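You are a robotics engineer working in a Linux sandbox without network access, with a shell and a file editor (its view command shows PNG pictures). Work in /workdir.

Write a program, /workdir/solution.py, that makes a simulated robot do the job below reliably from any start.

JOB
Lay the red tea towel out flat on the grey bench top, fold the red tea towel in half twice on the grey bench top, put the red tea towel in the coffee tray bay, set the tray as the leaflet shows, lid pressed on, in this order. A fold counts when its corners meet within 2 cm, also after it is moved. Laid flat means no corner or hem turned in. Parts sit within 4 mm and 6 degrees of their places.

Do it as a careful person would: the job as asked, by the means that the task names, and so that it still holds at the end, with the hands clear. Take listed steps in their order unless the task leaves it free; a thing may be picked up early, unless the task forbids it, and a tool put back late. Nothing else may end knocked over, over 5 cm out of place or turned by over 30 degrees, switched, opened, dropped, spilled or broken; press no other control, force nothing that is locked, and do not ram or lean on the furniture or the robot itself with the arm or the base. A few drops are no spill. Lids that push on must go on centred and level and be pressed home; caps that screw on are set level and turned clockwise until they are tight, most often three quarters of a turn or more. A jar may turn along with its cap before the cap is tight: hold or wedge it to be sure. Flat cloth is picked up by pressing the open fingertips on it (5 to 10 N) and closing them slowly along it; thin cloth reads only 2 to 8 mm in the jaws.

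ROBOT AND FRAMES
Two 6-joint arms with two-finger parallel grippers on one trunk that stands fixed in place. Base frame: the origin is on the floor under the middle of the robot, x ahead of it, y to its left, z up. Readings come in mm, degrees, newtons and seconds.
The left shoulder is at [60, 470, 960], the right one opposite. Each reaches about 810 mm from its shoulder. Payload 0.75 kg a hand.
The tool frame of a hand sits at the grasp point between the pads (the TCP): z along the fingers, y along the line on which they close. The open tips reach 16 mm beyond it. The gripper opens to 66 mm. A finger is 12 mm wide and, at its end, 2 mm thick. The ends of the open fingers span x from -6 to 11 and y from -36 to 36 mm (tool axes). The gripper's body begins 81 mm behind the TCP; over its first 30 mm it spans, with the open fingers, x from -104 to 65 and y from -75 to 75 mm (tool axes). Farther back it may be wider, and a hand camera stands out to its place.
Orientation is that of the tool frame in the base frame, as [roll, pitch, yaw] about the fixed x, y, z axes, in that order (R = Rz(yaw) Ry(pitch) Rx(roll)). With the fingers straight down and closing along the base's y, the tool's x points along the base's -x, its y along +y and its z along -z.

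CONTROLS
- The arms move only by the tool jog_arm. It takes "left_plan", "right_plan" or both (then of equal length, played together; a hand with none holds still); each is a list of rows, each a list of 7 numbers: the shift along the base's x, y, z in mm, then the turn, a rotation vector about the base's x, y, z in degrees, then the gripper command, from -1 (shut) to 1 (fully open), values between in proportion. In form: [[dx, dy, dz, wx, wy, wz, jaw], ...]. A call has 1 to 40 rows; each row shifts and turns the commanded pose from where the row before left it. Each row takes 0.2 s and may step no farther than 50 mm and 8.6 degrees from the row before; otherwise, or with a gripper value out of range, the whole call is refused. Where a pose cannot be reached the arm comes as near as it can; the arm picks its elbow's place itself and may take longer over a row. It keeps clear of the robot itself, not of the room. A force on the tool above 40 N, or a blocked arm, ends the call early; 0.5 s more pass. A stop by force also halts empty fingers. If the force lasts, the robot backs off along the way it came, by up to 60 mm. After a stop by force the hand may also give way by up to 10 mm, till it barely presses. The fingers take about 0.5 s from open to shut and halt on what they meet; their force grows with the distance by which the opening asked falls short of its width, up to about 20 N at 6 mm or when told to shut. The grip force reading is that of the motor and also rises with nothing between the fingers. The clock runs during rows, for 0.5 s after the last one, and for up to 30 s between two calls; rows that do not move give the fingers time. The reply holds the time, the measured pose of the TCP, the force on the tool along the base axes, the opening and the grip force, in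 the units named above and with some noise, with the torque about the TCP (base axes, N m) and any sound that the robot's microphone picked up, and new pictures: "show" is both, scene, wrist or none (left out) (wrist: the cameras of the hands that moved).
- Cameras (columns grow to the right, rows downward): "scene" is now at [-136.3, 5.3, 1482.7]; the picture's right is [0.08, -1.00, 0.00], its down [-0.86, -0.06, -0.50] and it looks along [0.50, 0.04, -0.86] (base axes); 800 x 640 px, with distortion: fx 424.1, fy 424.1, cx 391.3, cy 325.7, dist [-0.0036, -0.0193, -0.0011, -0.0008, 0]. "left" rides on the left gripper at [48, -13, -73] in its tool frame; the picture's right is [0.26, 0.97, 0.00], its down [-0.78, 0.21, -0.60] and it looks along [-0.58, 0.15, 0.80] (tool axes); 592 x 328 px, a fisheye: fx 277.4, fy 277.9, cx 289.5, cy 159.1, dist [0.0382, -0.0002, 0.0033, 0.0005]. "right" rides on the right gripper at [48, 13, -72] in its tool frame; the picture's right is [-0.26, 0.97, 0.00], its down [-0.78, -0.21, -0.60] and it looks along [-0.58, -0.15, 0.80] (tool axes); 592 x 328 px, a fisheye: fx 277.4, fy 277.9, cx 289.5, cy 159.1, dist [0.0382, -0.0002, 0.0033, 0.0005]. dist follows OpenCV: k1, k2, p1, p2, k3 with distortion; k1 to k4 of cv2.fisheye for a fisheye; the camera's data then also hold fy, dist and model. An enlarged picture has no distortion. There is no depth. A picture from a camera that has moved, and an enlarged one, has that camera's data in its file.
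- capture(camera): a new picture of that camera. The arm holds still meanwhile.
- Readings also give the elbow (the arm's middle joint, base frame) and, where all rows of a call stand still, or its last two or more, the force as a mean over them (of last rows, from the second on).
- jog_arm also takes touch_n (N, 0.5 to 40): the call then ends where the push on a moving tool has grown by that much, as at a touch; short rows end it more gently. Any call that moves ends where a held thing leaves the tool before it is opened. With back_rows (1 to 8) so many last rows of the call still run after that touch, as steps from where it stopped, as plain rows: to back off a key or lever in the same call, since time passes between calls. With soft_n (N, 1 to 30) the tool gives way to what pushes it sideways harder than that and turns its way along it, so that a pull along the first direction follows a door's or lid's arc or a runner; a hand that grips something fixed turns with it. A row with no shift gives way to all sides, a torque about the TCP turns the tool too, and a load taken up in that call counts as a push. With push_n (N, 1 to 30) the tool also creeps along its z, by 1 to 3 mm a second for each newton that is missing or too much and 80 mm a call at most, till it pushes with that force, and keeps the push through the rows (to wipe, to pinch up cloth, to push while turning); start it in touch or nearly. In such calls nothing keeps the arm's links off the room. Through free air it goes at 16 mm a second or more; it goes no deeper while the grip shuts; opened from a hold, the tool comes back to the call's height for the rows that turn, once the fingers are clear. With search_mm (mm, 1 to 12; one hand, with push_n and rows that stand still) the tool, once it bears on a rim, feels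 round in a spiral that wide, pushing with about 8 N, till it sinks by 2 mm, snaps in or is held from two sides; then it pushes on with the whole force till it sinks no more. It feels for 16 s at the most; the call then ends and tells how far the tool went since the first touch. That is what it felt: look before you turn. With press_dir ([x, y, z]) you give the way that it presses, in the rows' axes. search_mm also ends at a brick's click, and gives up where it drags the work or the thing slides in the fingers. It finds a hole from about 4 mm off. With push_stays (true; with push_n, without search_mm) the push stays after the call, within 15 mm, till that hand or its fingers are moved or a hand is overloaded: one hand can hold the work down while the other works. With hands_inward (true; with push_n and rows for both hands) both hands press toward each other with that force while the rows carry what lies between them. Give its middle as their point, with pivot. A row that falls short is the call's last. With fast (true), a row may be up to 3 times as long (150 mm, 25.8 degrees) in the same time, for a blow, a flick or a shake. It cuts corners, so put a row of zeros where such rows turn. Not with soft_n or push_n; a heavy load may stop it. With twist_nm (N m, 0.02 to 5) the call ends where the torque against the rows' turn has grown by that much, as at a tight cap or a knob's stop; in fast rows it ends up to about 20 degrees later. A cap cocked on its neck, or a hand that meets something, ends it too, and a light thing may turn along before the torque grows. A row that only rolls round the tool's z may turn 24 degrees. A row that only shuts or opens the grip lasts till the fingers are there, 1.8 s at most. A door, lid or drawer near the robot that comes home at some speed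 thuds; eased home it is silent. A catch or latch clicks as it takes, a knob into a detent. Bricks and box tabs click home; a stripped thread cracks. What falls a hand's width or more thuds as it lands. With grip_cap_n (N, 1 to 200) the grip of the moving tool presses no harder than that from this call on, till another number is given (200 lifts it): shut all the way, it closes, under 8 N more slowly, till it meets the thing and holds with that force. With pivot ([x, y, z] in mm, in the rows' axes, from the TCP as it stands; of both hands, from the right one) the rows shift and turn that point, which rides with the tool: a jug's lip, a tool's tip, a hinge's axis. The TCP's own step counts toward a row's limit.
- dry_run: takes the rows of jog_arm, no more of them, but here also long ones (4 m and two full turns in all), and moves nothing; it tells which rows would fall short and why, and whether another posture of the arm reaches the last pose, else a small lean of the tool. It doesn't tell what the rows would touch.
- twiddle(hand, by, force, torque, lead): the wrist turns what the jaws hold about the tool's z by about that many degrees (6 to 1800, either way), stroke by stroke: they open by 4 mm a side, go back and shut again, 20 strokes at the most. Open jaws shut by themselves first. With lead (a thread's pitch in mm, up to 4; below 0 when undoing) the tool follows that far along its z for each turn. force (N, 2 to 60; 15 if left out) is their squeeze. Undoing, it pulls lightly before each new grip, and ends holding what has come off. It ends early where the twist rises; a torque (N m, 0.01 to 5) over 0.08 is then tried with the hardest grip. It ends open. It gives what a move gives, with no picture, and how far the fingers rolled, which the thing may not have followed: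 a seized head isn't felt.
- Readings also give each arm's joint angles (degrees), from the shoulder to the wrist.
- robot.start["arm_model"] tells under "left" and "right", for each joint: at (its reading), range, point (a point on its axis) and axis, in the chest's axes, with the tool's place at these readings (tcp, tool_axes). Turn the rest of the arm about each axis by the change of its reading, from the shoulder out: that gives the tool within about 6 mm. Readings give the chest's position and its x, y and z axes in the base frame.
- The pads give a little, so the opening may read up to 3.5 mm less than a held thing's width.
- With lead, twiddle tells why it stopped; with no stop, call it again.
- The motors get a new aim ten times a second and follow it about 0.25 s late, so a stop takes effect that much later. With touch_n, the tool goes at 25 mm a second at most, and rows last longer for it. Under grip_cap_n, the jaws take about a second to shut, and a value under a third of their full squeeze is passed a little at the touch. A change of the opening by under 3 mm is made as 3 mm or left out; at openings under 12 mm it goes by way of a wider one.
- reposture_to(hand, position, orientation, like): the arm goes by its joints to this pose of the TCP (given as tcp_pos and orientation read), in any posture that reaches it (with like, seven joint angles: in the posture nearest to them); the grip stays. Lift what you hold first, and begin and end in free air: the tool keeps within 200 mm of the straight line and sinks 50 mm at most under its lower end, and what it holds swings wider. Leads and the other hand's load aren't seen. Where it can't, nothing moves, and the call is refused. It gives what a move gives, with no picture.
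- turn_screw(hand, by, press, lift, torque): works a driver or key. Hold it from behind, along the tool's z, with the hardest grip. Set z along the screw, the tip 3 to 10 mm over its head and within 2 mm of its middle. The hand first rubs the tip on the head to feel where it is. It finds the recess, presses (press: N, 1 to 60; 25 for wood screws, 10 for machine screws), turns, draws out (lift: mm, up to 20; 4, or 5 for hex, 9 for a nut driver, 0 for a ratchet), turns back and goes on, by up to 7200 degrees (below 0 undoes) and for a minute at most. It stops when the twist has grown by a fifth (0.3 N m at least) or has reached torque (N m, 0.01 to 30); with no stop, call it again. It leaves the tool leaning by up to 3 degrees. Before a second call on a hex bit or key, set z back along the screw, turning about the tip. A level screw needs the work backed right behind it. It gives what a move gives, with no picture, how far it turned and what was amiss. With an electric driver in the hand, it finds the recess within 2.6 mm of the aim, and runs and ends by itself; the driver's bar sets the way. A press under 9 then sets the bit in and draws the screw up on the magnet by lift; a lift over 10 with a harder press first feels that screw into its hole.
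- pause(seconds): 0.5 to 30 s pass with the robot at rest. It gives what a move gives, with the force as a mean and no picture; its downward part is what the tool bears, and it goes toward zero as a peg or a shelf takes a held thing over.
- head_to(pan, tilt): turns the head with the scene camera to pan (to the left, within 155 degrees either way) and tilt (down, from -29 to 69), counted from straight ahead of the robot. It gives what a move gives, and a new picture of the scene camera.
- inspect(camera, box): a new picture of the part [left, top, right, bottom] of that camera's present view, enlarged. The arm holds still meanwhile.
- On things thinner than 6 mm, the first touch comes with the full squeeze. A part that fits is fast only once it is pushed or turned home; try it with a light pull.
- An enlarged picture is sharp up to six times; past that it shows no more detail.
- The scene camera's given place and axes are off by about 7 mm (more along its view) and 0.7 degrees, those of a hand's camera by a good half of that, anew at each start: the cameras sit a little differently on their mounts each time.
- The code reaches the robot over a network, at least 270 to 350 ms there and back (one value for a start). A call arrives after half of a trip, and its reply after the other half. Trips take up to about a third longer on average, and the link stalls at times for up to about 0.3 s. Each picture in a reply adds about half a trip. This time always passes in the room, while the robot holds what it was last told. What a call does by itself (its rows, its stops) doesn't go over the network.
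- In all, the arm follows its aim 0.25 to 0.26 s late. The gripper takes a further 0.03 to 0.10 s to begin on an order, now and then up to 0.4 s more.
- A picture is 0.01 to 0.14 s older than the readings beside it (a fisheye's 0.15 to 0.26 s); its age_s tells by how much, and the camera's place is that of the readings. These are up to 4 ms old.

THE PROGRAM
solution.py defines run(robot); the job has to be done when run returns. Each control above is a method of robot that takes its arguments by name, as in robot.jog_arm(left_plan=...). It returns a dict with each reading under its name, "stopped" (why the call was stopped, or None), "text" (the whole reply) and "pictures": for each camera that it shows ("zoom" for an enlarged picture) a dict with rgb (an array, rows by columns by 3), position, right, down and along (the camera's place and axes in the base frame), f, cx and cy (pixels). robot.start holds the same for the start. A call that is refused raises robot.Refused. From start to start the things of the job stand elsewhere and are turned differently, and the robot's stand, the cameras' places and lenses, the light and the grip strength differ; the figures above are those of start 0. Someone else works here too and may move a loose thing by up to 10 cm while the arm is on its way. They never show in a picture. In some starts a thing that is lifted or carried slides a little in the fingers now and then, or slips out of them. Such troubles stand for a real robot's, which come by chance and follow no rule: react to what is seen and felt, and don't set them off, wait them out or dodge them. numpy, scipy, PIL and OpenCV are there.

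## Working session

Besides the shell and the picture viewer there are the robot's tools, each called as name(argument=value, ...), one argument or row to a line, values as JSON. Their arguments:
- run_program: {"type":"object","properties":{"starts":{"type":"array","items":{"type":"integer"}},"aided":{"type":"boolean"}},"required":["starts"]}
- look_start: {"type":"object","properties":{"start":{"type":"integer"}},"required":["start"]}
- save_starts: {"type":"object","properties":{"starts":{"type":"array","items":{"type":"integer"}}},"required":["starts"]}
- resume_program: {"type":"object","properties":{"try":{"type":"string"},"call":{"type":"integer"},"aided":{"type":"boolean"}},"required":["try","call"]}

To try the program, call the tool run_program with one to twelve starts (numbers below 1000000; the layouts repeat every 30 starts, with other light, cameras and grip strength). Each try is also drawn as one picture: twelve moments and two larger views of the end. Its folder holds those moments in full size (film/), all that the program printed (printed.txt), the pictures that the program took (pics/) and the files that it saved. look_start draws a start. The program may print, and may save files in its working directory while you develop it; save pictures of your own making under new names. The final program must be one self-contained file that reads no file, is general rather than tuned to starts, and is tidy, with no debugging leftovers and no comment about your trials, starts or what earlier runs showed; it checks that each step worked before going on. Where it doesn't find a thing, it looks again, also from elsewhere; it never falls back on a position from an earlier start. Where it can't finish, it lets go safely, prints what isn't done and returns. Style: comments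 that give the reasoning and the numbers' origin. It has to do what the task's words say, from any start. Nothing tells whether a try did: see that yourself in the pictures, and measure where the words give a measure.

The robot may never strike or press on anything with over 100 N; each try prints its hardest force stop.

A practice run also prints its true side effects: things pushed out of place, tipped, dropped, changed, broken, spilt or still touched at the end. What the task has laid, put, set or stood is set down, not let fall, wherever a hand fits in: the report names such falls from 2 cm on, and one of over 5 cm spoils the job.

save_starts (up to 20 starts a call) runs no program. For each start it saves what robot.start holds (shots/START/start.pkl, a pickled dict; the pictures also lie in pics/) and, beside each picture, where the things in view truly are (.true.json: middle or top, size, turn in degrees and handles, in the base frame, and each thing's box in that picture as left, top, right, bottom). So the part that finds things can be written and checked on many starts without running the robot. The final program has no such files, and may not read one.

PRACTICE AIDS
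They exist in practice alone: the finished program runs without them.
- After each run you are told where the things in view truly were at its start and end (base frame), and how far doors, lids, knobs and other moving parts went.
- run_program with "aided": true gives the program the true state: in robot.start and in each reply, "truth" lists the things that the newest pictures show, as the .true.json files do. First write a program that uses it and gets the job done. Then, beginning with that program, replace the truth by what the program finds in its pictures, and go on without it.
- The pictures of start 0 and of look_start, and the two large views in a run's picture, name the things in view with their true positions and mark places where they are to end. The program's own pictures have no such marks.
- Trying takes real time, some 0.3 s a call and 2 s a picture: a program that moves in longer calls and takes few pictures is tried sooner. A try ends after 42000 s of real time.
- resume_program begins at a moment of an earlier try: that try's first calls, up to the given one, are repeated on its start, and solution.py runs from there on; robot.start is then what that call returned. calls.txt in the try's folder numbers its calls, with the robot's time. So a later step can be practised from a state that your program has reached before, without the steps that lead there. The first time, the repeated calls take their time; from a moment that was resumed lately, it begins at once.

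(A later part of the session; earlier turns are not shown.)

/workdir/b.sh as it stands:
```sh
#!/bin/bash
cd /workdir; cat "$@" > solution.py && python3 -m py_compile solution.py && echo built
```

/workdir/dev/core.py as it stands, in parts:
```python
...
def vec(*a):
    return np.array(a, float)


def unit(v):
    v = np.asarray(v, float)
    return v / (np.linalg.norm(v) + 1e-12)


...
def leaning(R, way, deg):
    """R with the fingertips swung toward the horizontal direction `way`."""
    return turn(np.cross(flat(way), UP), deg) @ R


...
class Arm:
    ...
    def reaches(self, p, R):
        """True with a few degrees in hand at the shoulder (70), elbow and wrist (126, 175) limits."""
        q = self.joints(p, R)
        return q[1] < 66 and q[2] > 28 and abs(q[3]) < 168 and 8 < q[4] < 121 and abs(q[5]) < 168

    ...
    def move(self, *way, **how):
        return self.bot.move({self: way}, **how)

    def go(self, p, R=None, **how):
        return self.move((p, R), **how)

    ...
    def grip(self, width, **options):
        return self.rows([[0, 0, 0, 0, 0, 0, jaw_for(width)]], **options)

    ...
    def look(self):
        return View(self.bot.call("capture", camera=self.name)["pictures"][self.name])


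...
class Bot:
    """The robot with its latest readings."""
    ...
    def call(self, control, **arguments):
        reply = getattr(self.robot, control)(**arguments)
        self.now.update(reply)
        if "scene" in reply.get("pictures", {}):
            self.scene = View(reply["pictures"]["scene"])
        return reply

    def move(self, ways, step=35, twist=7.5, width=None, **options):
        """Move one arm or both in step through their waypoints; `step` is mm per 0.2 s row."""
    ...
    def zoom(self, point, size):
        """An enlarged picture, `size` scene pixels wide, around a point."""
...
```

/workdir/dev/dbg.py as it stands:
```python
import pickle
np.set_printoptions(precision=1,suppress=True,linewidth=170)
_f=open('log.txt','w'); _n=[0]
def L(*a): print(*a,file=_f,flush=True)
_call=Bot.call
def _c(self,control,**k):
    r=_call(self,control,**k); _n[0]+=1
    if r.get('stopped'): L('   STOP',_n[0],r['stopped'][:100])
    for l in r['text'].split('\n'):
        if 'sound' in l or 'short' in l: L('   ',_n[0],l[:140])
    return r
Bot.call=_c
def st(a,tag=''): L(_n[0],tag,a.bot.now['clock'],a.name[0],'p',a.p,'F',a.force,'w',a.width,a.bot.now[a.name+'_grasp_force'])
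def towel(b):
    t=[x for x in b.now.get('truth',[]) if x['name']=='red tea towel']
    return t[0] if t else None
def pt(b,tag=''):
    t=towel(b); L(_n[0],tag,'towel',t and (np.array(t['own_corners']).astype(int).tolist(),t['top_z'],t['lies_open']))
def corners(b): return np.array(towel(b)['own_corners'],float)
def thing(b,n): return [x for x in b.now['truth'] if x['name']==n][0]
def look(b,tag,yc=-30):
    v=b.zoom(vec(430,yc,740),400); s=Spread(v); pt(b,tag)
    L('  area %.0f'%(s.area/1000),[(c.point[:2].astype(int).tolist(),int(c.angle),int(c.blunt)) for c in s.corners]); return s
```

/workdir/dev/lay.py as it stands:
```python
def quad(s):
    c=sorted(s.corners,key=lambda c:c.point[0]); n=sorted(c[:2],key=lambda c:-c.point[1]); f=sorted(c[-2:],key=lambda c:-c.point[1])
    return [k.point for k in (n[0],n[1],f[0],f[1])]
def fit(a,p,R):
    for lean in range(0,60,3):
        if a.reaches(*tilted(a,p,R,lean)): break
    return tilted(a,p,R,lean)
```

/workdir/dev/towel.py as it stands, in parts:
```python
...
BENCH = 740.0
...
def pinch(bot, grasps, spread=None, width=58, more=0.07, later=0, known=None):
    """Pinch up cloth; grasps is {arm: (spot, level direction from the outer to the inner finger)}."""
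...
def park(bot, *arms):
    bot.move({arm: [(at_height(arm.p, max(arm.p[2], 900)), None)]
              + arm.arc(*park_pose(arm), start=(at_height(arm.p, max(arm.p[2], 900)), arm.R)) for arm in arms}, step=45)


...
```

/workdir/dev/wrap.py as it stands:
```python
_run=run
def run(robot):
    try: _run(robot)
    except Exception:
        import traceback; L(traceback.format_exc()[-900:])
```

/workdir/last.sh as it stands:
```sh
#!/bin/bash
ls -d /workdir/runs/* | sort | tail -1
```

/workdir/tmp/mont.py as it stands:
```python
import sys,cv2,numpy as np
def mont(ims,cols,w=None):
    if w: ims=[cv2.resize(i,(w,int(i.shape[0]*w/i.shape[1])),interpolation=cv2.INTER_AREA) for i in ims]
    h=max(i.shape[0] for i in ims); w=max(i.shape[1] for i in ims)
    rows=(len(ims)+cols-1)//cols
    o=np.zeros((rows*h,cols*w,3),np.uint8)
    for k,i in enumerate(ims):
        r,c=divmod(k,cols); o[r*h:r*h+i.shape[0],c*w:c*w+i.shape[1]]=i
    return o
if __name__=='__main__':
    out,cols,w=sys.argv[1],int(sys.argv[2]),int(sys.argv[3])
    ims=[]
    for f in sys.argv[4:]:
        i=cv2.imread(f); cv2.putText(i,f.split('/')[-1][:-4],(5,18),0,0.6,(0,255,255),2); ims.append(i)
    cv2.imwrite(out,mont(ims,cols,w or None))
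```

```bash
cd /workdir && for r in 026 027 028 032 033 036; do echo "=== $r"; awk '/^def run\(/{f=1} f' runs/${r}_start2/solution.py | sed '/^_run=run/,$d'; done
```

```text
=== 026
def run(robot):
    b=Bot(robot); l,r=b.left,b.right
    T=np.array(thing(b,'coffee tray')['centre'])
    b.call('head_to',pan=10,tilt=45)
    r.move(*r.arc(*wait_pose(r)),width=66)
    c=np.array(towel(b)['centre'])
    for k in range(4):
        if pinch(l,c+[0,20*k,0],down(l.bearing(c)+180+45*k)):
            l.go(at_height(c,1000),step=25); st(l,'lifted')
            if l.width>HELD: break
    l.move(*l.arc(vec(350,280,1350),l.radial(vec(350,280,1350),10)),step=30); l.move(*l.arc(*hold_pose(l)),step=25); st(l,'hold'); pt(b)
    for k in range(4):
        if catch(b,r,l): break
    high, low = vec(360, 110, 1300), vec(360, -110, 1200)
    b.move({l: l.arc(high, l.radial(high, 15)), r: r.arc(low, r.radial(low, 35, -60))})
    l.grip(66); l.go(l.p-90*toward(l.bearing(high)))
    p=vec(380,-60,1300)
    b.move({l:l.arc(*park_pose(l)),r:r.arc(p,r.radial(p,20))}); st(r,'holding')
    g=vec(T[0],T[1]+181,772); R=down(180)
    l.move(*l.arc(g+80*UP,R),width=40); l.settle(g+25*UP,R); l.go(g,R,step=12); l.grip(0); st(l,'gripped')
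    l.go(g+vec(0,535,2),R,step=20); st(l,'pulled')
    l.grip(40); park(b,l); b.call('capture',camera='scene'); L(thing(b,'coffee tray')); pt(b); L('call',_n[0])
=== 027
def run(robot):
    b=Bot(robot); l,r=b.left,b.right; b.call('capture',camera='scene'); yc=-30
    b.move({l:l.arc(*wait_pose(l)),r:r.arc(*hold_pose(r))},width=None); l.grip(66)
    for k in range(4):
        if catch(b,l,r): break
    L('call',_n[0])
    def pose(a,x,half,z): p=vec(x,yc+half*a.side,z); return p,a.radial(p,65,-120*a.side)
    mid={a:vec(350,yc+130*a.side,1200) for a in (l,r)}
    b.move({a:a.arc(mid[a],a.radial(mid[a],25,-125*a.side)) for a in (l,r)},step=25)
    b.move({a:a.arc(*pose(a,320,160,1100)) for a in (l,r)},step=25)
    b.zoom(vec(320,yc,980),400); L('call',_n[0])
    for half in range(170,250,8):
        b.move({a:[pose(a,320,half,1100)] for a in (l,r)},step=10)
        L(2*half,'span %.0f'%(l.p[1]-r.p[1]),l.force,r.force,l.width,r.width)
        if half in (186,210): b.zoom(vec(320,yc,980),400)
        if r.force[1]-l.force[1]>32: break
    b.zoom(vec(320,yc,980),400); pt(b)
=== 028
def run(robot):
    b=Bot(robot); l,r=b.left,b.right; b.call('capture',camera='scene')
    def pose(a,x,half,z): p=vec(x,yc+half*a.side,z); return p,a.radial(p,65,-120*a.side)
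    b.move({a:[pose(a,x,235,max(z,840 if a is r else 0)) for x,z in ((290,1000),(300,960),(400,870),(520,780),(540,775))] for a in (l,r)},step=20)
    l.grip(40); l.move((l.p+vec(0,30,10),None),(l.p+vec(0,40,130),None)); park(b,l)
    s=look(b,'triangle'); L('call',_n[0])
    near=sorted([c for c in s.corners if c.point[0]<420 and c.angle<125],key=lambda c:-c.point[1])
    c=near[0]; leg=int(np.argmin([e[1] for e in c.legs]))
    spot,n=hem_spot(c,leg); R=upright(l,spot,n); L(spot,n,l.joints(spot,R))
    if not pinch(l,spot,R,s): return
    L('call',_n[0])
    Rl=about_z(wrap(-90-heading(r.p-spot)))@R
    l.go(l.p+vec(0,0,60),R,step=15)
    b.move({l:[tilted(l,vec(330,yc+175,1100),Rl,25)],r:[pose(r,330,175,1100)]},step=25)
    b.zoom(vec(320,yc,980),400); pt(b)
    b.move({l:[tilted(l,vec(290,yc+185,1060),Rl,25)],r:[pose(r,290,185,1060)]},step=25)
    b.zoom(vec(320,yc,980),400); pt(b)
    P=((285,1030),(295,995),(420,885),(550,785),(575,775))
    b.move({l:[tilted(l,vec(x,yc+182,z),Rl,25) for x,z in P],r:[pose(r,x,182,z) for x,z in P]},step=20)
    b.zoom(vec(430,yc,740),400); pt(b)
    b.move({a:[(a.p,None)] for a in (l,r)},width=36); b.call('pause',seconds=0.5)
    b.move({a:[(a.p+vec(0,25*a.side,25),None)] for a in (l,r)},step=12); park(b,l,r)
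    s=look(b,'sheet'); L('call',_n[0])
=== 032
def run(robot):
    b=Bot(robot); l,r=b.left,b.right; b.call('capture',camera='scene')
    s=look(b,'start'); G=near_grasps(b,s)
    sh=pinch(b,G,s); pt(b)
    b.move({a:[(a.p+vec(-10,0,12),None),(a.p+vec(-45,0,10),None)] for a in (l,r)},step=12); st(l); st(r); pt(b)
    b.move({a:[(a.p,None)] for a in (l,r)},width=50); b.call('pause',seconds=0.5)
    park(b,l,r)
    s=look(b,'flat'); L('call',_n[0])
    G=near_grasps(b,s); sh=pinch(b,G,s); pt(b); L('call',_n[0])
    far=sorted(sorted(s.corners,key=lambda c:c.point[0])[2:],key=lambda c:-c.point[1]); W={}
    for a,c in zip((l,r),far):
        p0=a.p; end=vec(c.point[0]+sh[a][0]-40,c.point[1]+sh[a][1]-30*a.side,775)
        W[a]=[tilted(a,p0+(end-p0)*(1-np.cos(t))/2+UP*105*np.sin(t),a.R,15*t/np.pi) for t in np.linspace(0,np.pi,9)[1:]]
    b.move(W,step=20); st(l); st(r); b.zoom(vec(430,-30,740),400); pt(b)
    b.move({a:[(a.p,None)] for a in (l,r)},width=50); b.call('pause',seconds=0.5); b.zoom(vec(430,-30,740),400); pt(b)
    b.move({a:[(a.p+vec(0,25*a.side,25),None)] for a in (l,r)},step=12); park(b,l,r)
    s=look(b,'folded'); L('call',_n[0])
=== 033
def run(robot):
    b=Bot(robot); l,r=b.left,b.right; b.call('capture',camera='scene')
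    s=look(b,'start'); nl,nr,fl,fr=quad(s); m={l:(nl+fl)/2,r:(nr+fr)/2}; u=unit(m[l]-m[r]); n=np.cross(u,UP)
    G={a:(m[a]-u*a.side*22,n) for a in (l,r)}
    sh=pinch(b,G,s,width=50,more=-0.03); b.zoom(vec(430,-30,740),400); pt(b); L('call',_n[0])
    b.move({a:[(a.p+vec(0,0,60),None),(a.p+vec(40,0,165),None)] for a in (l,r)},step=20); st(l); st(r); b.zoom(vec(430,-30,800),400); pt(b)
    b.move({a:[(at_height(a.p,z)+vec(dx,0,0),None) for dx,z in ((-15,885),(-85,820),(-150,772),(-175,768))] for a in (l,r)},step=15); st(l); st(r); pt(b)
    b.move({a:[(a.p,None)] for a in (l,r)},width=40); b.call('pause',seconds=0.5)
    b.move({a:[(a.p+vec(0,10*a.side,40),None)] for a in (l,r)},step=12); park(b,l,r)
    s=look(b,'folded'); L('call',_n[0])
    nl,nr,fl,fr=quad(s); u=unit(nl+fl-nr-fr); c=(nl+nr+fl+fr)/4
    sh=pinch(b,{l:(c,u)},s,width=50,more=-0.03) or pinch(b,{l:(c,u)},None,width=50,more=-0.03); b.zoom(vec(430,-30,740),400); pt(b); L('call',_n[0])
    l.move((l.p+vec(0,0,60),None),(l.p+vec(20,30,225),None),step=20); st(l); b.zoom(vec(430,-30,800),400); pt(b)
    l.move(*[(at_height(l.p,z)+vec(0,dy,0),None) for dy,z in ((15,935),(100,855),(190,778),(215,770))],step=15); st(l); pt(b)
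    l.grip(40); l.go(l.p+40*UP,step=12); park(b,l)
    s=look(b,'folded2'); L('call',_n[0])
=== 036
def run(robot):
    b=Bot(robot); l,r=b.left,b.right; b.call('capture',camera='scene')
    s=look(b,'start'); nl,nr,fl,fr=quad(s); u=unit(nr+fr-nl-fl); m=(nl+fl)/2
    sh=pinch(b,{l:(m+12*u,u)},s,width=56); b.zoom(vec(380,0,740),300); pt(b); L('call',_n[0])
    R=l.R; x=l.p[0]
    l.move(*[fit(l,vec(x,y,z),R) for y,z in ((150,830),(110,1000),(120,1150),(185,1150))],step=25); st(l); b.call('pause',seconds=1); b.zoom(vec(380,100,900),400); pt(b)
    l.move(*[fit(l,vec(x,y,z),R) for y,z in ((180,1125),(165,1100),(60,995),(-45,915))],step=15); st(l); b.zoom(vec(380,50,800),300); pt(b)
    C=corners(b); low=C[C[:,2]<760].mean(0); L('call',_n[0])
    l.move(*[fit(l,vec(x,y,z),R) for y,z in ((20,900),(low[1]-80,860),(low[1]-32,820))],step=15); st(l); b.zoom(vec(380,50,780),300); pt(b)
    l.move((vec(x,low[1]-28,772),R),step=10); st(l); b.zoom(vec(380,50,760),300); pt(b)
    l.grip(50); l.go(l.p+40*UP,step=12); park(b,l)
    b.zoom(vec(380,50,740),200); pt(b); L('call',_n[0])
```

```bash
cd /workdir && cat runs/036_start2/log.txt; ls runs/036_start2 runs/036_start2/film; cat shots/2/pics/*scene*.true.json | head -c 5000
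```

```text
2 start towel ([[426, 170, 741], [407, -225, 741], [419, -225, 742], [429, 166, 744]], 760.0, 0.5)
  area 56 [([428, 175], 87, 5), ([289, 171], 93, 1), ([274, -220], 88, 3), ([414, -231], 94, 2)]
   shift [ 1.5 -9. ] misfit 0.8 73
   STOP 7 stopped in row 19 (left hand): the torque grew by the amount asked; the commanded pose is now the me
   level 4.2 [363.4 156.  758.5]
8 pinched in 10.2 s, off aim [ 7.3 -1.6  1.5] 290.4 l p [367.2 151.  758.5] F [-1.6 -0.2  9.6] w 7.3 3.1
9  towel ([[421, 182, 741], [411, -211, 741], [423, -209, 742], [424, 174, 768]], 768.0, 0.49)
call 9
10  295.8 l p [ 368.6  187.  1145.6] F [ 6.4 -5.   4.1] w 7.3 3.1
12  towel ([[412, 223, 1121], [420, 194, 757], [443, 174, 766], [415, 181, 1155]], 1155.0, 0.06)
13  303.8 l p [366.2 -45.2 916.6] F [-6.  10.9 -1.8] w 7.3 2.8
14  towel ([[413, -10, 893], [402, 196, 741], [447, 174, 741], [414, -51, 927]], 927.0, 0.34)
call 14
15  308.6 l p [368.2 154.  817.1] F [ 3.2 -4.8 -2.2] w 7.3 3.2
16  towel ([[419, 185, 791], [402, 196, 741], [447, 174, 741], [421, 165, 830]], 830.0, 0.26)
17  311.1 l p [367.2 156.9 774.7] F [ 0.2 -0.5  2.2] w 7.3 3.2
18  towel ([[413, 191, 748], [402, 196, 741], [447, 174, 741], [416, 179, 791]], 791.0, 0.27)
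22  towel ([[427, 208, 741], [402, 196, 741], [447, 174, 741], [431, 208, 741]], 765.0, 0.28)
call 22
runs/036_start2:
calls.txt
film
film.png
log.txt
pics
printed.txt
solution.py

runs/036_start2/film:
00_223s.png
01_238s.png
02_238s.png
03_254s.png
04_271s.png
05_271s.png
06_272s.png
07_272s.png
08_287s.png
09_304s.png
10_304s.png
11_320s.png
{"time_s": 0.0, "things": [{"name": "red tea towel", "centre": [332.0, 327.0, 761.0], "corners": [[397.0, 400.0, 780.0], [248.0, 415.0, 741.0], [266.0, 219.0, 751.0], [341.0, 194.0, 741.0]], "top_z": 804.0, "own_corners": [[353.0, 397.0, 743.0], [428.0, 305.0, 763.0], [341.0, 194.0, 741.0], [248.0, 415.0, 741.0]], "lies_open": 0.26, "box": [170, 327, 298, 415]}, {"name": "grey bench top", "top": [575.0, 10.0, 740.0], "size": [1230.0, 790.0], "yaw": -90.0}, {"name": "coffee tray bay", "top": [395.0, -17.0, 745.0], "size": [186.0, 240.0], "yaw": -90.0}, {"name": "espresso cup", "centre": [280.0, -345.0, 777.0], "size": [54.0, 53.0, 58.0], "yaw": -94.0, "tilt": 0, "foot_top_z": [748.0, 806.0], "box": [570, 373, 610, 413]}, {"name": "espresso cup", "centre": [364.0, -351.0, 777.0], "size": [54.0, 53.0, 58.0], "yaw": -94.0, "tilt": 0, "foot_top_z": [748.0, 806.0], "box": [563, 335, 600, 374]}, {"name": "espresso cup", "centre": [275.0, -429.0, 777.0], "size": [54.0, 53.0, 58.0], "yaw": -94.0, "tilt": 0, "foot_top_z": [748.0, 806.0], "box": [615, 376, 660, 417]}, {"name": "espresso cup", "centre": [345.0, -438.0, 777.0], "size": [54.0, 53.0, 58.0], "yaw": 4.0, "tilt": 0, "foot_top_z": [748.0, 806.0], "box": [610, 345, 650, 383]}, {"name": "sugar pot", "centre": [448.0, -356.0, 779.0], "size": [51.0, 50.0, 62.0], "yaw": -94.0, "tilt": 0, "foot_top_z": [748.0, 810.0], "box": [557, 302, 591, 340]}, {"name": "milk flask", "centre": [535.0,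 -395.0, 786.0], "size": [49.0, 48.0, 75.0], "yaw": 73.0, "tilt": 0, "foot_top_z": [748.0, 823.0], "box": [566, 270, 598, 305]}, {"name": "sugar pot lid", "centre": [455.0, -427.0, 762.0], "size": [53.0, 53.0, 29.0], "yaw": 178.0, "tilt": 0, "foot_top_z": [748.0, 777.0], "box": [590, 315, 617, 337]}, {"name": "coffee tray", "centre": [395.0, -100.0, 755.0], "size": [370.0, 256.0, 30.0], "yaw": -90.0, "tilt": 0, "foot_top_z": [740.0, 770.0], "box": [349, 293, 555, 410]}, {"name": "crockery board", "centre": [397.0, -395.0, 744.0], "size": [150.0, 330.0, 8.0], "yaw": -94.0, "tilt": 0, "foot_top_z": [740.0, 748.0], "box": [544, 289, 654, 431]}, {"name": "leaflet", "centre": [705.0, -180.0, 873.0], "size": [420.0, 193.0, 265.0], "yaw": -90.0, "tilt": 0, "foot_top_z": [740.0, 1005.0], "box": [386, 133, 582, 277]}]}
```

View /workdir/start0/pics/000_scene.png

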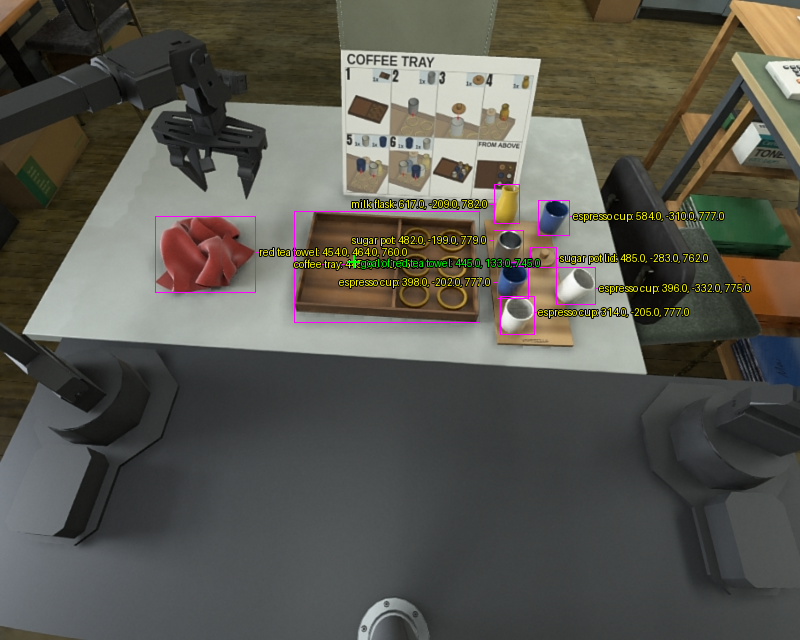

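```bash
cd /workdir && ls runs/036_start2/pics; python3 tmp/mont.py tmp/m.png 3 600 $(ls runs/036_start2/pics/*zoom.png | tail -6)
```

```text
166_zoom.json
166_zoom.png
167_scene.json
167_scene.png
168_zoom.json
168_zoom.png
170_left.json
170_left.png
176_zoom.json
176_zoom.png
179_zoom.json
179_zoom.png
182_zoom.json
182_zoom.png
184_zoom.json
184_zoom.png
186_zoom.json
186_zoom.png
190_zoom.json
190_zoom.png
```

View /workdir/tmp/m.png

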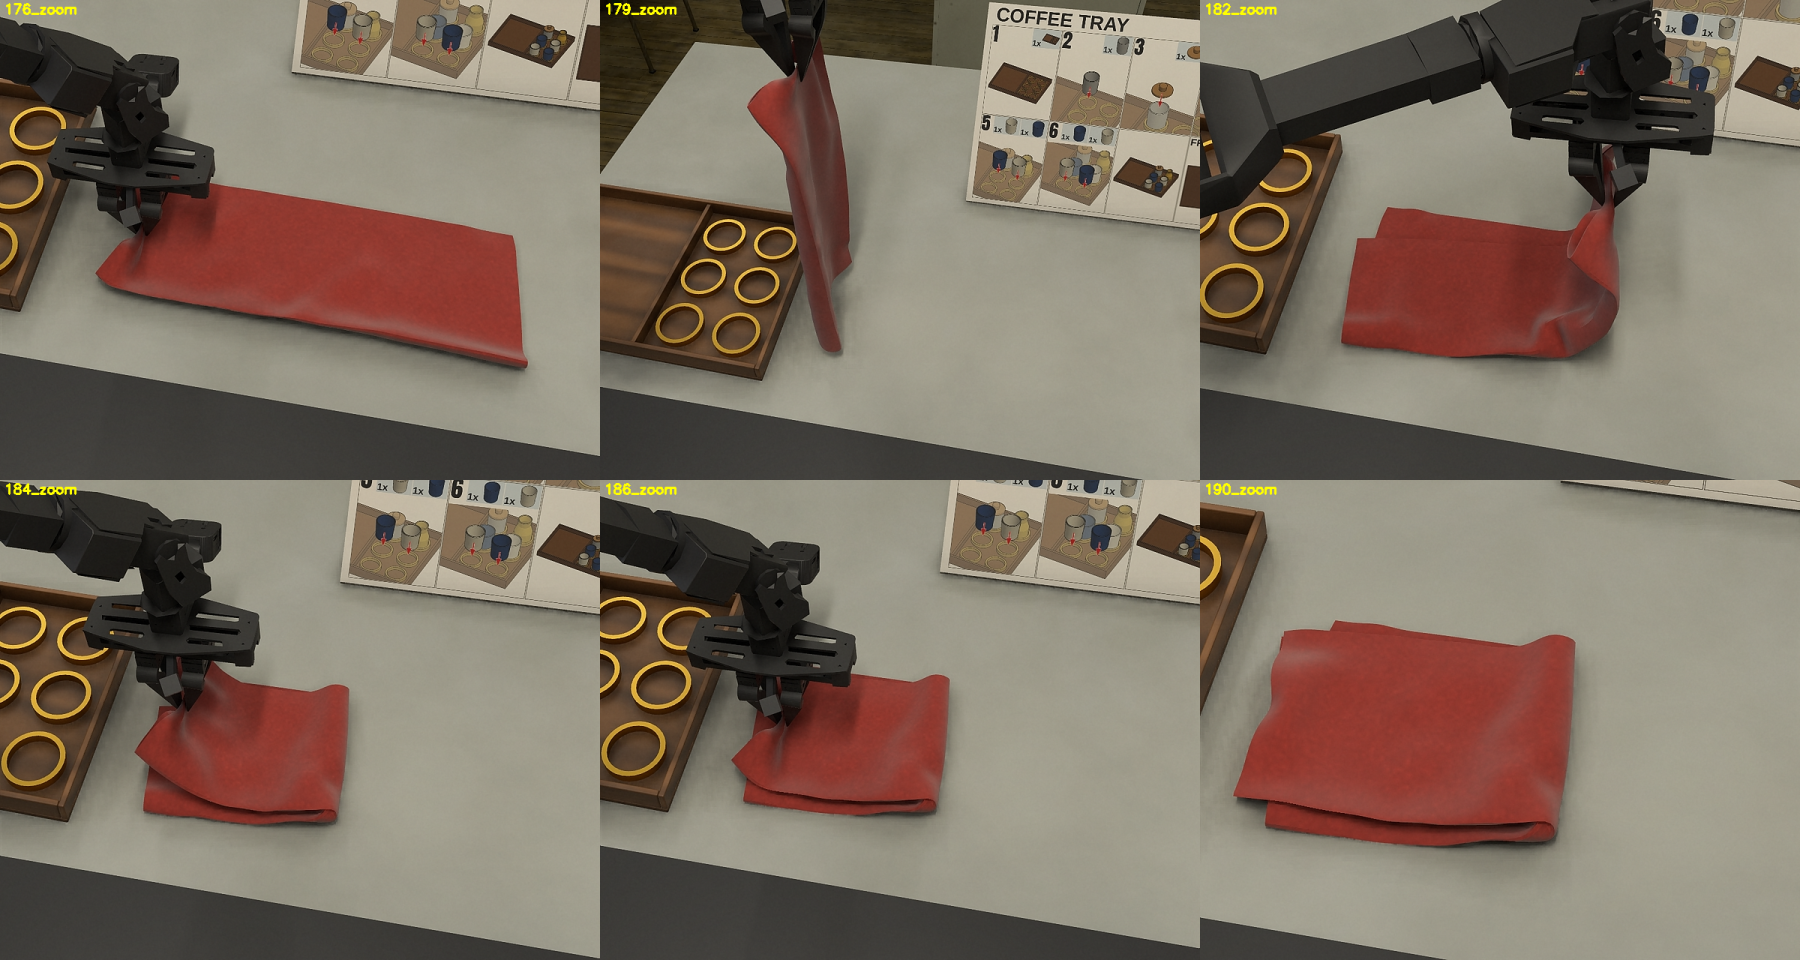

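```bash
cd /workdir && cat > dev/e.py <<'E'
def run(robot):
    b=Bot(robot); l,r=b.left,b.right; b.call('capture',camera='scene')
    s=look(b,'start'); nl,nr,fl,fr=quad(s); u=unit(nr+fr-nl-fl); m=(nl+fl)/2
    sh=pinch(b,{l:(m+10*u,u)},s,width=50); pt(b); L('call',_n[0])
    R=l.R; x=l.p[0]
    l.move(*[fit(l,vec(x,y,z),R) for y,z in ((165,790),(220,850),(300,900))],step=15); st(l); l.grip(0); st(l); b.zoom(vec(380,100,800),300); pt(b); L('call',_n[0])
    C=corners(b); low=C[C[:,2]<760].mean(0); ye=low[1]; H=(395-10)/2-38
    yf=ye+192
    way=[]
    for t in (50,70,90,110,130,150,165,175):
        back=max(0,(t-50)/125*32)
        p=vec(x,yf+H*np.cos(np.radians(t)),BENCH+18+H*np.sin(np.radians(t)))
        Rb=leaning(R,vec(0,1,0),back)
        for lean in range(0,50,3):
            Rc=leaning(Rb,vec(1,0,0),lean)
            if l.reaches(p,Rc): break
        L(t,p,back,lean); way.append((p,Rc))
    l.move(*way[:3],step=15); b.zoom(vec(380,100,800),300); pt(b)
    l.move(*way[3:6],step=15); b.zoom(vec(380,100,800),300); pt(b)
    l.move(*way[6:],step=15); st(l); b.zoom(vec(380,100,760),300); pt(b)
    l.grip(40); b.zoom(vec(380,100,760),300); pt(b); l.go(l.p+vec(0,-15,40),step=12); park(b,l)
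    b.zoom(vec(380,100,740),200); pt(b); L('call',_n[0])
E
./b.sh dev/core.py dev/towel.py dev/dbg.py dev/lay.py dev/e.py dev/wrap.py
```

```text
built
```

resume_program(
  try="runs/033_start2",
  call=127,
  aided=true,
)

```text
start 2: the program ran to its end; ended at 315 s after 22 calls; force stops 0; side effects: none; picture: runs/037_start2/film.png
truly, at the start (base frame, mm): red tea towel middle [332.0, 327.0, 761.0], its own corners [[353.0, 397.0, 743.0], [428.0, 305.0, 763.0], [341.0, 194.0, 741.0], [248.0, 415.0, 741.0]], 26% lying open; grey bench top top [575.0, 10.0, 740.0], turned -90.0 degrees; coffee tray bay top [395.0, -17.0, 745.0], turned -90.0 degrees; espresso cup middle [280.0, -345.0, 777.0], turned -94.0 degrees; espresso cup middle [364.0, -351.0, 777.0], turned -94.0 degrees; espresso cup middle [275.0, -429.0, 777.0], turned -94.0 degrees; espresso cup middle [345.0, -438.0, 777.0], turned 4.0 degrees; sugar pot middle [448.0, -356.0, 779.0], turned -94.0 degrees; milk flask middle [535.0, -395.0, 786.0], turned 73.0 degrees; sugar pot lid middle [455.0, -427.0, 762.0], turned 178.0 degrees; coffee tray middle [395.0, -100.0, 755.0], turned -90.0 degrees; crockery board middle [397.0, -395.0, 744.0], turned -94.0 degrees; leaflet middle [705.0, -180.0, 873.0], turned -90.0 degrees
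truly, at the end (base frame, mm): red tea towel middle [376.0, 105.0, 751.0], its own corners [[415.0, 46.0, 768.0], [444.0, 5.0, 741.0], [455.0, 8.0, 743.0], [417.0, 46.0, 749.0]], 26% lying open; grey bench top top [575.0, 10.0, 740.0], turned -90.0 degrees; coffee tray bay top [394.0, 513.0, 745.0], turned -91.0 degrees; espresso cup middle [280.0, -345.0, 777.0], turned -94.0 degrees; espresso cup middle [364.0, -351.0, 777.0], turned -94.0 degrees; espresso cup middle [275.0, -429.0, 777.0], turned -94.0 degrees; espresso cup middle [345.0, -438.0, 777.0], turned 4.0 degrees; sugar pot middle [448.0, -356.0, 779.0], turned -94.0 degrees; milk flask middle [535.0, -395.0, 786.0], turned 73.0 degrees; sugar pot lid middle [455.0, -427.0, 762.0], turned 178.0 degrees; coffee tray middle [392.0, 430.0, 755.0], turned -91.0 degrees; crockery board middle [397.0, -395.0, 744.0], turned -94.0 degrees
```

```bash
cd /workdir && d=$(./last.sh); cat $d/log.txt; python3 tmp/mont.py tmp/m.png 3 600 $(ls $d/pics/*zoom.png | tail -6)
```

```text
2 start towel ([[426, 170, 741], [407, -225, 741], [419, -225, 742], [429, 166, 744]], 760.0, 0.5)
  area 56 [([428, 175], 87, 5), ([289, 171], 93, 1), ([274, -220], 88, 3), ([414, -231], 94, 3)]
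   shift [ 1.5 -9. ] misfit 0.7 72
   STOP 7 stopped in row 19 (left hand): the torque grew by the amount asked; the commanded pose is now the me
   level 4.7 [363.9 156.1 758.6]
8 pinched in 10.3 s, off aim [ 6.6 -2.7  2.2] 290.4 l p [366.9 151.8 759.2] F [-1.4  1.8  9.4] w 2.4 27.2
8  towel ([[403, 167, 769], [413, -206, 741], [425, -204, 742], [396, 168, 790]], 790.0, 0.46)
call 8
9  294.4 l p [367.9 302.2 895.9] F [ 3.7 -3.4 -2.5] w 2.4 27.0
10  295.5 l p [367.6 302.4 895.9] F [ 3.3 -2.9 -1.7] w 2.4 27.1
11  towel ([[408, 305, 905], [444, 5, 741], [455, 8, 742], [412, 305, 914]], 914.0, 0.37)
call 11
50 [366.9 297.8 876.4] 0 0
70 [366.9 251.3 903.2] 5.12 0
90 [366.9 198.5 912.5] 10.24 0
110 [366.9 145.7 903.2] 15.36 0
130 [366.9  99.2 876.4] 20.48 0
150 [366.9  64.7 835.2] 25.6 0
165 [366.9  49.3 798. ] 29.44 0
175 [366.9  44.6 771.5] 32.0 6
13  towel ([[408, 193, 922], [444, 5, 741], [455, 8, 742], [414, 192, 926]], 926.0, 0.29)
15  towel ([[406, 52, 826], [444, 5, 741], [455, 8, 742], [409, 41, 828]], 840.0, 0.26)
16  304.9 l p [366.2  43.9 771.4] F [-5.5  8.7  1.5] w 2.4 27.4
17  towel ([[412, 39, 771], [444, 5, 741], [455, 8, 743], [412, 33, 757]], 783.0, 0.25)
19  towel ([[415, 48, 767], [444, 5, 741], [455, 8, 743], [417, 46, 749]], 787.0, 0.26)
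22  towel ([[415, 46, 768], [444, 5, 741], [455, 8, 743], [417, 46, 749]], 787.0, 0.26)
call 22
```

View /workdir/tmp/m.png

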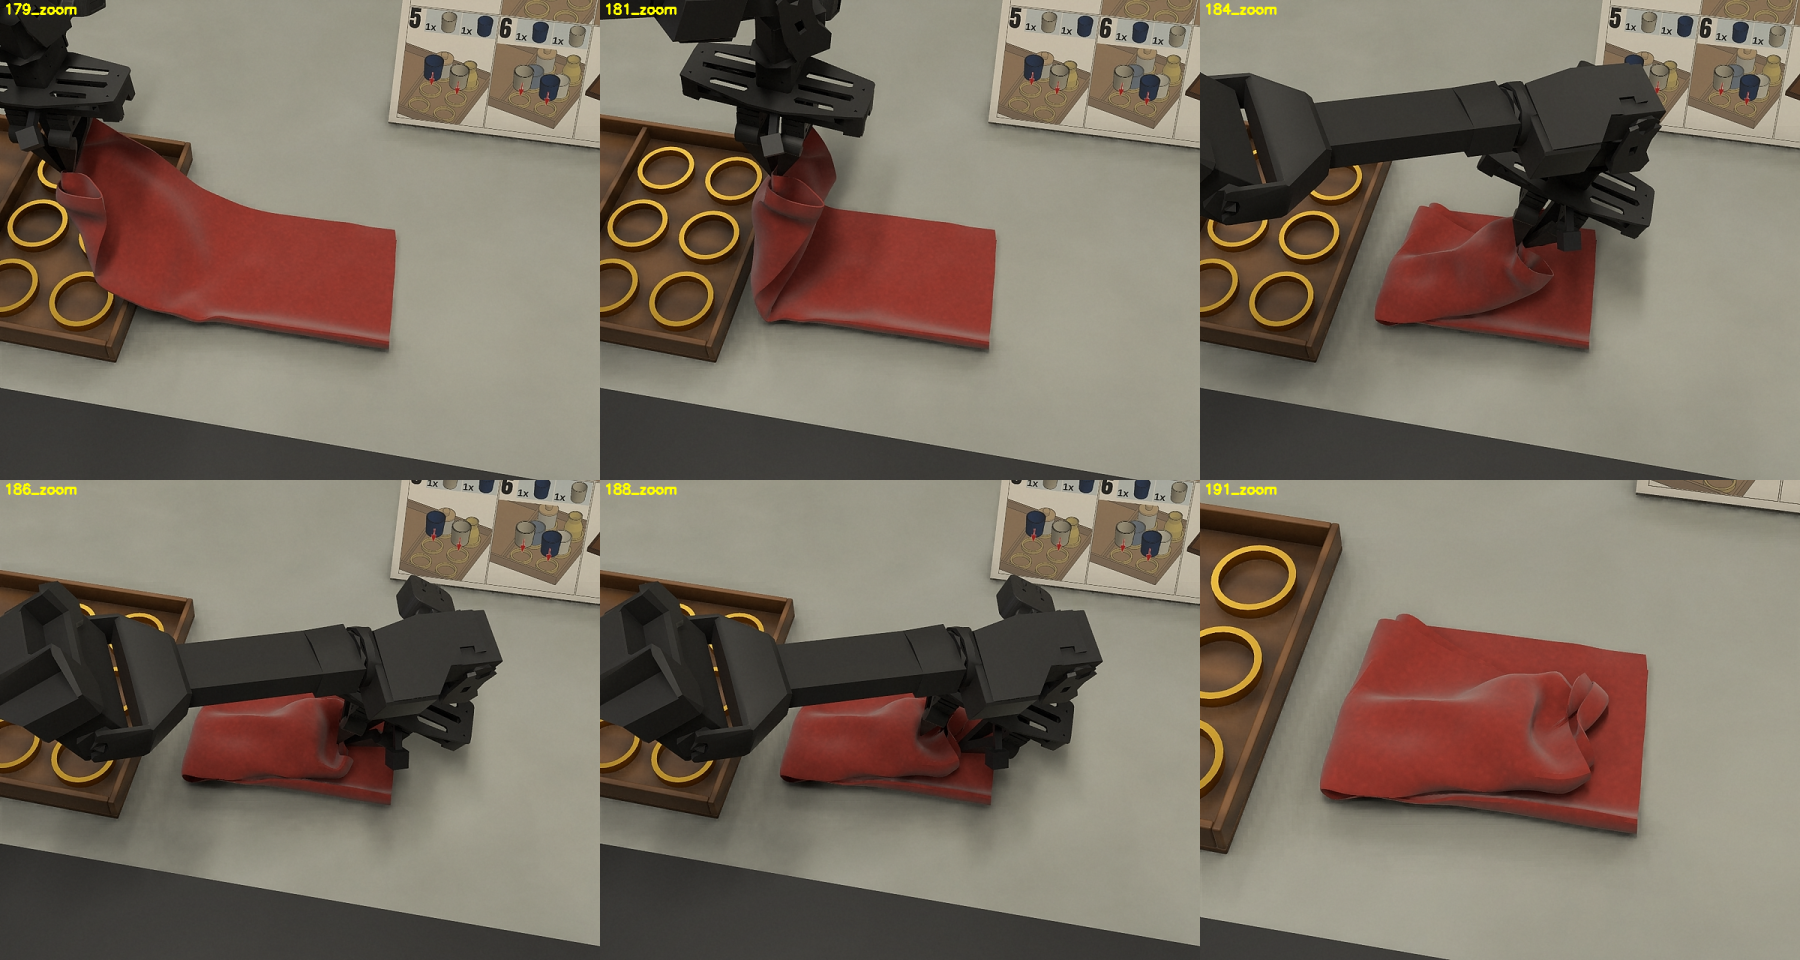

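```bash
cd /workdir; for r in 034 035; do echo "=== $r"; awk '/^def run\(/{f=1} f' runs/${r}_start2/solution.py | sed '/^_run=run/,$d'; cat runs/${r}_start2/log.txt | cut -c1-200; done;  python3 tmp/mont.py tmp/m.png 4 450 $(ls runs/035_start2/pics/*zoom.png | tail -8)
```

```text
=== 034
def run(robot):
    b=Bot(robot); l,r=b.left,b.right
    for side in (180,0):
      for x in (280,300,320):
        for lean in (0,12):
            R=leaning(down(side),vec(1,0,0),lean); p=vec(x,-26,741)-TIP*R[:,2]
            L(side,x,lean,dry(l,p,R))
    for gap in (200,185,170,155,140,120):
        rows={}
        for a in (l,r):
            p=vec(430,gap/2*a.side,757); R=down(180); p0,R0=a.p,a.R; rows[a.name+'_plan']=[]
            for q,S in travel(a,p,R): rows[a.name+'_plan'].append([*map(float,q-p0),*map(float,rotation_vector(S@R0.T)),0.5]); p0,R0=q,S
        L(gap,robot.dry_run(**rows)['text'].replace('\n',' ')[:300])
180 280 0 every row is in reach
180 280 12 every row is in reach
180 300 0 every row is in reach
180 300 12 every row is in reach
180 320 0 every row is in reach
180 320 12 every row is in reach
0 280 0 every row is in reach
0 280 12 every row is in reach
0 300 0 every row is in reach
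0 300 12 every row is in reach
0 320 0 every row is in reach
0 320 12 every row is in reach
200 every row is in reach
185 every row is in reach
170 every row is in reach
155 every row is in reach
140 every row is in reach
120 every row is in reach
=== 035
def run(robot):
    b=Bot(robot); l,r=b.left,b.right; b.call('capture',camera='scene')
    K={l:vec(9,-9,0),r:vec(6,1,0)}
    s=look(b,'start'); nl,nr,fl,fr=quad(s); m={l:(nl+nr)/2,r:(fl+fr)/2}; u=unit(m[l]-m[r]); n=np.cross(u,UP)
    G={a:(m[a]-u*a.side*22,n) for a in (l,r)}
    sh=pinch(b,G,s,width=50,more=-0.03,later=-90,known=K); b.zoom(vec(430,-30,740),400); pt(b); L('call',_n[0])
    go,c,h=carrier(b,extra=14); h=h%360
    go((c,h,830),(c,h-10,965),(c,h-50,975),(vec(330,-85,0),90,975),step=20); st(l); st(r); b.zoom(vec(430,-30,800),400); pt(b)
    go(*[(vec(x,-85,0),90,z) for x,z in ((295,965),(305,940),(400,850),(490,778),(510,770))],step=15); st(l); st(r); pt(b)
    b.move({a:[(a.p,None)] for a in (l,r)},width=40); b.call('pause',seconds=0.5)
    b.move({a:[(a.p+vec(0,10*a.side,40),None)] for a in (l,r)},step=12); park(b,l,r)
    s=look(b,'folded'); L('call',_n[0])
    nl,nr,fl,fr=quad(s); m={l:(nl+nr)/2,r:(fl+fr)/2}; u=unit(m[r]-m[l]); n=np.cross(u,UP)
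    if not pinch(b,{l:(m[l]+10*u,u)},s,width=52,later=-90,known=K): return
    tip=l.p+TIP*l.R[:,2]+6*UP; R=leaning(l.R,u,25); l.go(tip-TIP*R[:,2],R,step=10)
    b.zoom(vec(430,-30,740),400); pt(b); L('call',_n[0])
    if not pinch(b,{r:(m[r]-(20+17)*u,n)},s,width=50,more=-0.03,later=-90,known=K): return
    b.zoom(vec(430,-30,740),400); pt(b); L('call',_n[0])
    go,c,h=carrier(b,apart=15,extra=8); h=h%360
    go((c,h,830),(c,h-10,920),(c,h-50,925),(vec(330,-30,0),90,925),step=20); st(l); st(r); b.zoom(vec(430,-30,800),400); pt(b)
    go(*[(vec(x,-30,0),90,z) for x,z in ((315,915),(325,890),(390,830),(455,782),(475,775))],step=15); st(l); st(r); pt(b)
    b.move({a:[(a.p,None)] for a in (l,r)},width=30); b.call('pause',seconds=0.5)
    b.move({a:[(a.p+vec(0,10*a.side,40),None)] for a in (l,r)},step=12); park(b,l,r)
    s=look(b,'folded2'); L('call',_n[0])
2 start towel ([[282, 170, 749], [269, -213, 741], [561, -225, 741], [564, 167, 741]], 757.0, 0.98)
  area 118 [([563, 169], 92, 2), ([282, 178], 90, 4), ([262, -218], 91, 1), ([559, -229], 94, 2)]
    3 right hand out of reach, approached as far as the arm can: row 21 (row 21: the arm would meet the other arm; short by 8.0 mm and 0.0 degrees
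    4 right hand out of reach, approached as far as the arm can: row 10 (row 10: joint 2 at its end (1 is at the shoulder); short by 8.0 mm and 0.
   STOP 6 stopped in row 16 (left hand): the torque grew by the amount asked; the commanded pose is now the me
   level 1.3 [307.3 -37.1 761.1]
7 pinched in 11.6 s, off aim [  5.1 -14.1   2.7] 244.7 l p [308.6 -43.8 759.7] F [-1.  -2.2  8.5] w 2.4 27.0
   STOP 9 stopped in row 12 (right hand): the torque grew by the amount asked; the commanded pose is now the m
   level 1.0 [537.  -25.  764.1]
    10 right hand out of reach, approached as far as the arm can: row 4 (row 4: the arm would meet the robot's body; short by 0.0 mm and 0.0 degree
10 pinched in 18.5 s, off aim [2.2 4.4 8.4] 251.6 r p [539.5 -23.5 763.3] F [-6.4 -7.5  6.5] w 50.0 0.3
11  towel ([[264, 159, 741], [261, -195, 741], [555, -219, 741], [560, 168, 741]], 760.0, 0.95)
call 11
12  259.0 l p [327.3  29.1 982.4] F [-5.5  6.1 -3. ] w 2.1 27.0
12  259.0 r p [ 327.1 -207.8  967.3] F [ 4.2  5.9 -0.2] w 1.8 26.5
13  towel ([[332, 76, 769], [327, 71, 800], [327, -220, 792], [355, -206, 760]], 981.0, 0.06)
14  265.5 l p [506.3  36.5 767.9] F [ 6.1 -7.8 -0.2] w 2.1 27.2
14  265.5 r p [ 508.5 -203.4  770.6] F [-7.  -1.5  1.7] w 1.8 27.5
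14  towel ([[334, 82, 741], [353, 74, 743], [350, -220, 743], [323, -216, 743]], 771.0, 0.49)
19 folded towel ([[334, 80, 741], [353, 73, 743], [350, -221, 743], [324, -217, 743]], 763.0, 0.51)
  area 65 [([538, 72], 88, 2), ([327, 83], 89, 1), ([319, -218], 103, 1), ([510, -230], 121, 6), ([538, -190], 150, 0)]
call 19
    21 left hand out of reach, approached as far as the arm can: row 2 (row 2: joint 2 at its end (1 is at the shoulder); short by 11.0 mm and 0.0 
   STOP 23 stopped in row 17 (left hand): the torque grew by the amount asked; the commanded pose is now the me
   level 3.0 [337.4 -68.2 764.7]
24 pinched in 9.9 s, off aim [-0.2  3.1  4.1] 292.4 l p [342.4 -72.  761. ] F [ 1.6 -4.4  8.6] w 4.5 3.0
26  towel ([[310, 66, 741], [326, 65, 743], [343, -227, 743], [315, -218, 743]], 762.0, 0.49)
call 26
    30 right hand out of reach, approached as far as the arm can: row 15 (row 15: joint 2 at its end (1 is at the shoulder); short by 0.0 mm and 1.
   level 1.6 [510.3 -62.  756.5]
31 pinched in 14.6 s, off aim [ 4.2 -3.7 -1. ] 316.4 r p [510.6 -63.1 755.9] F [5.9 5.4 9.1] w 3.1 3.3
32  towel ([[309, 67, 741], [331, 67, 743], [350, -224, 743], [323, -216, 743]], 763.0, 0.47)
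call 32
33  322.7 l p [325.5  57.9 921.5] F [ 2.3 -9.6 -1.5] w 3.1 27.3
33  322.7 r p [ 321.4 -115.9  921.3] F [ 3.7  9.2 -0.8] w 1.8 26.9
34  towel ([[366, 110, 818], [364, 87, 826], [296, 67, 782], [322, 95, 781]], 920.0, 0.13)
35  327.9 l p [472.4  58.2 779.2] F [-5.3  0.9  2.3] w 3.1 26.9
35  327.9 r p [ 471.5 -116.1  775.8] F [-6.4  1.1  1.9] w 1.8 26.6
35  towel ([[425, 117, 741], [436, 97, 741], [339, 62, 743], [339, 94, 743]], 784.0, 0.28)
40 folded2 towel ([[421, 118, 741], [436, 97, 741], [339, 62, 743], [339, 94, 743]], 770.0, 0.31)
  area 39 [([503, 96], 144, 0), ([417, 120], 140, 0), ([332, 95], 93, 1), ([335, -101], 107, 1), ([506, -116], 90, 6), ([532, 64], 124, 2)]
call 40
```

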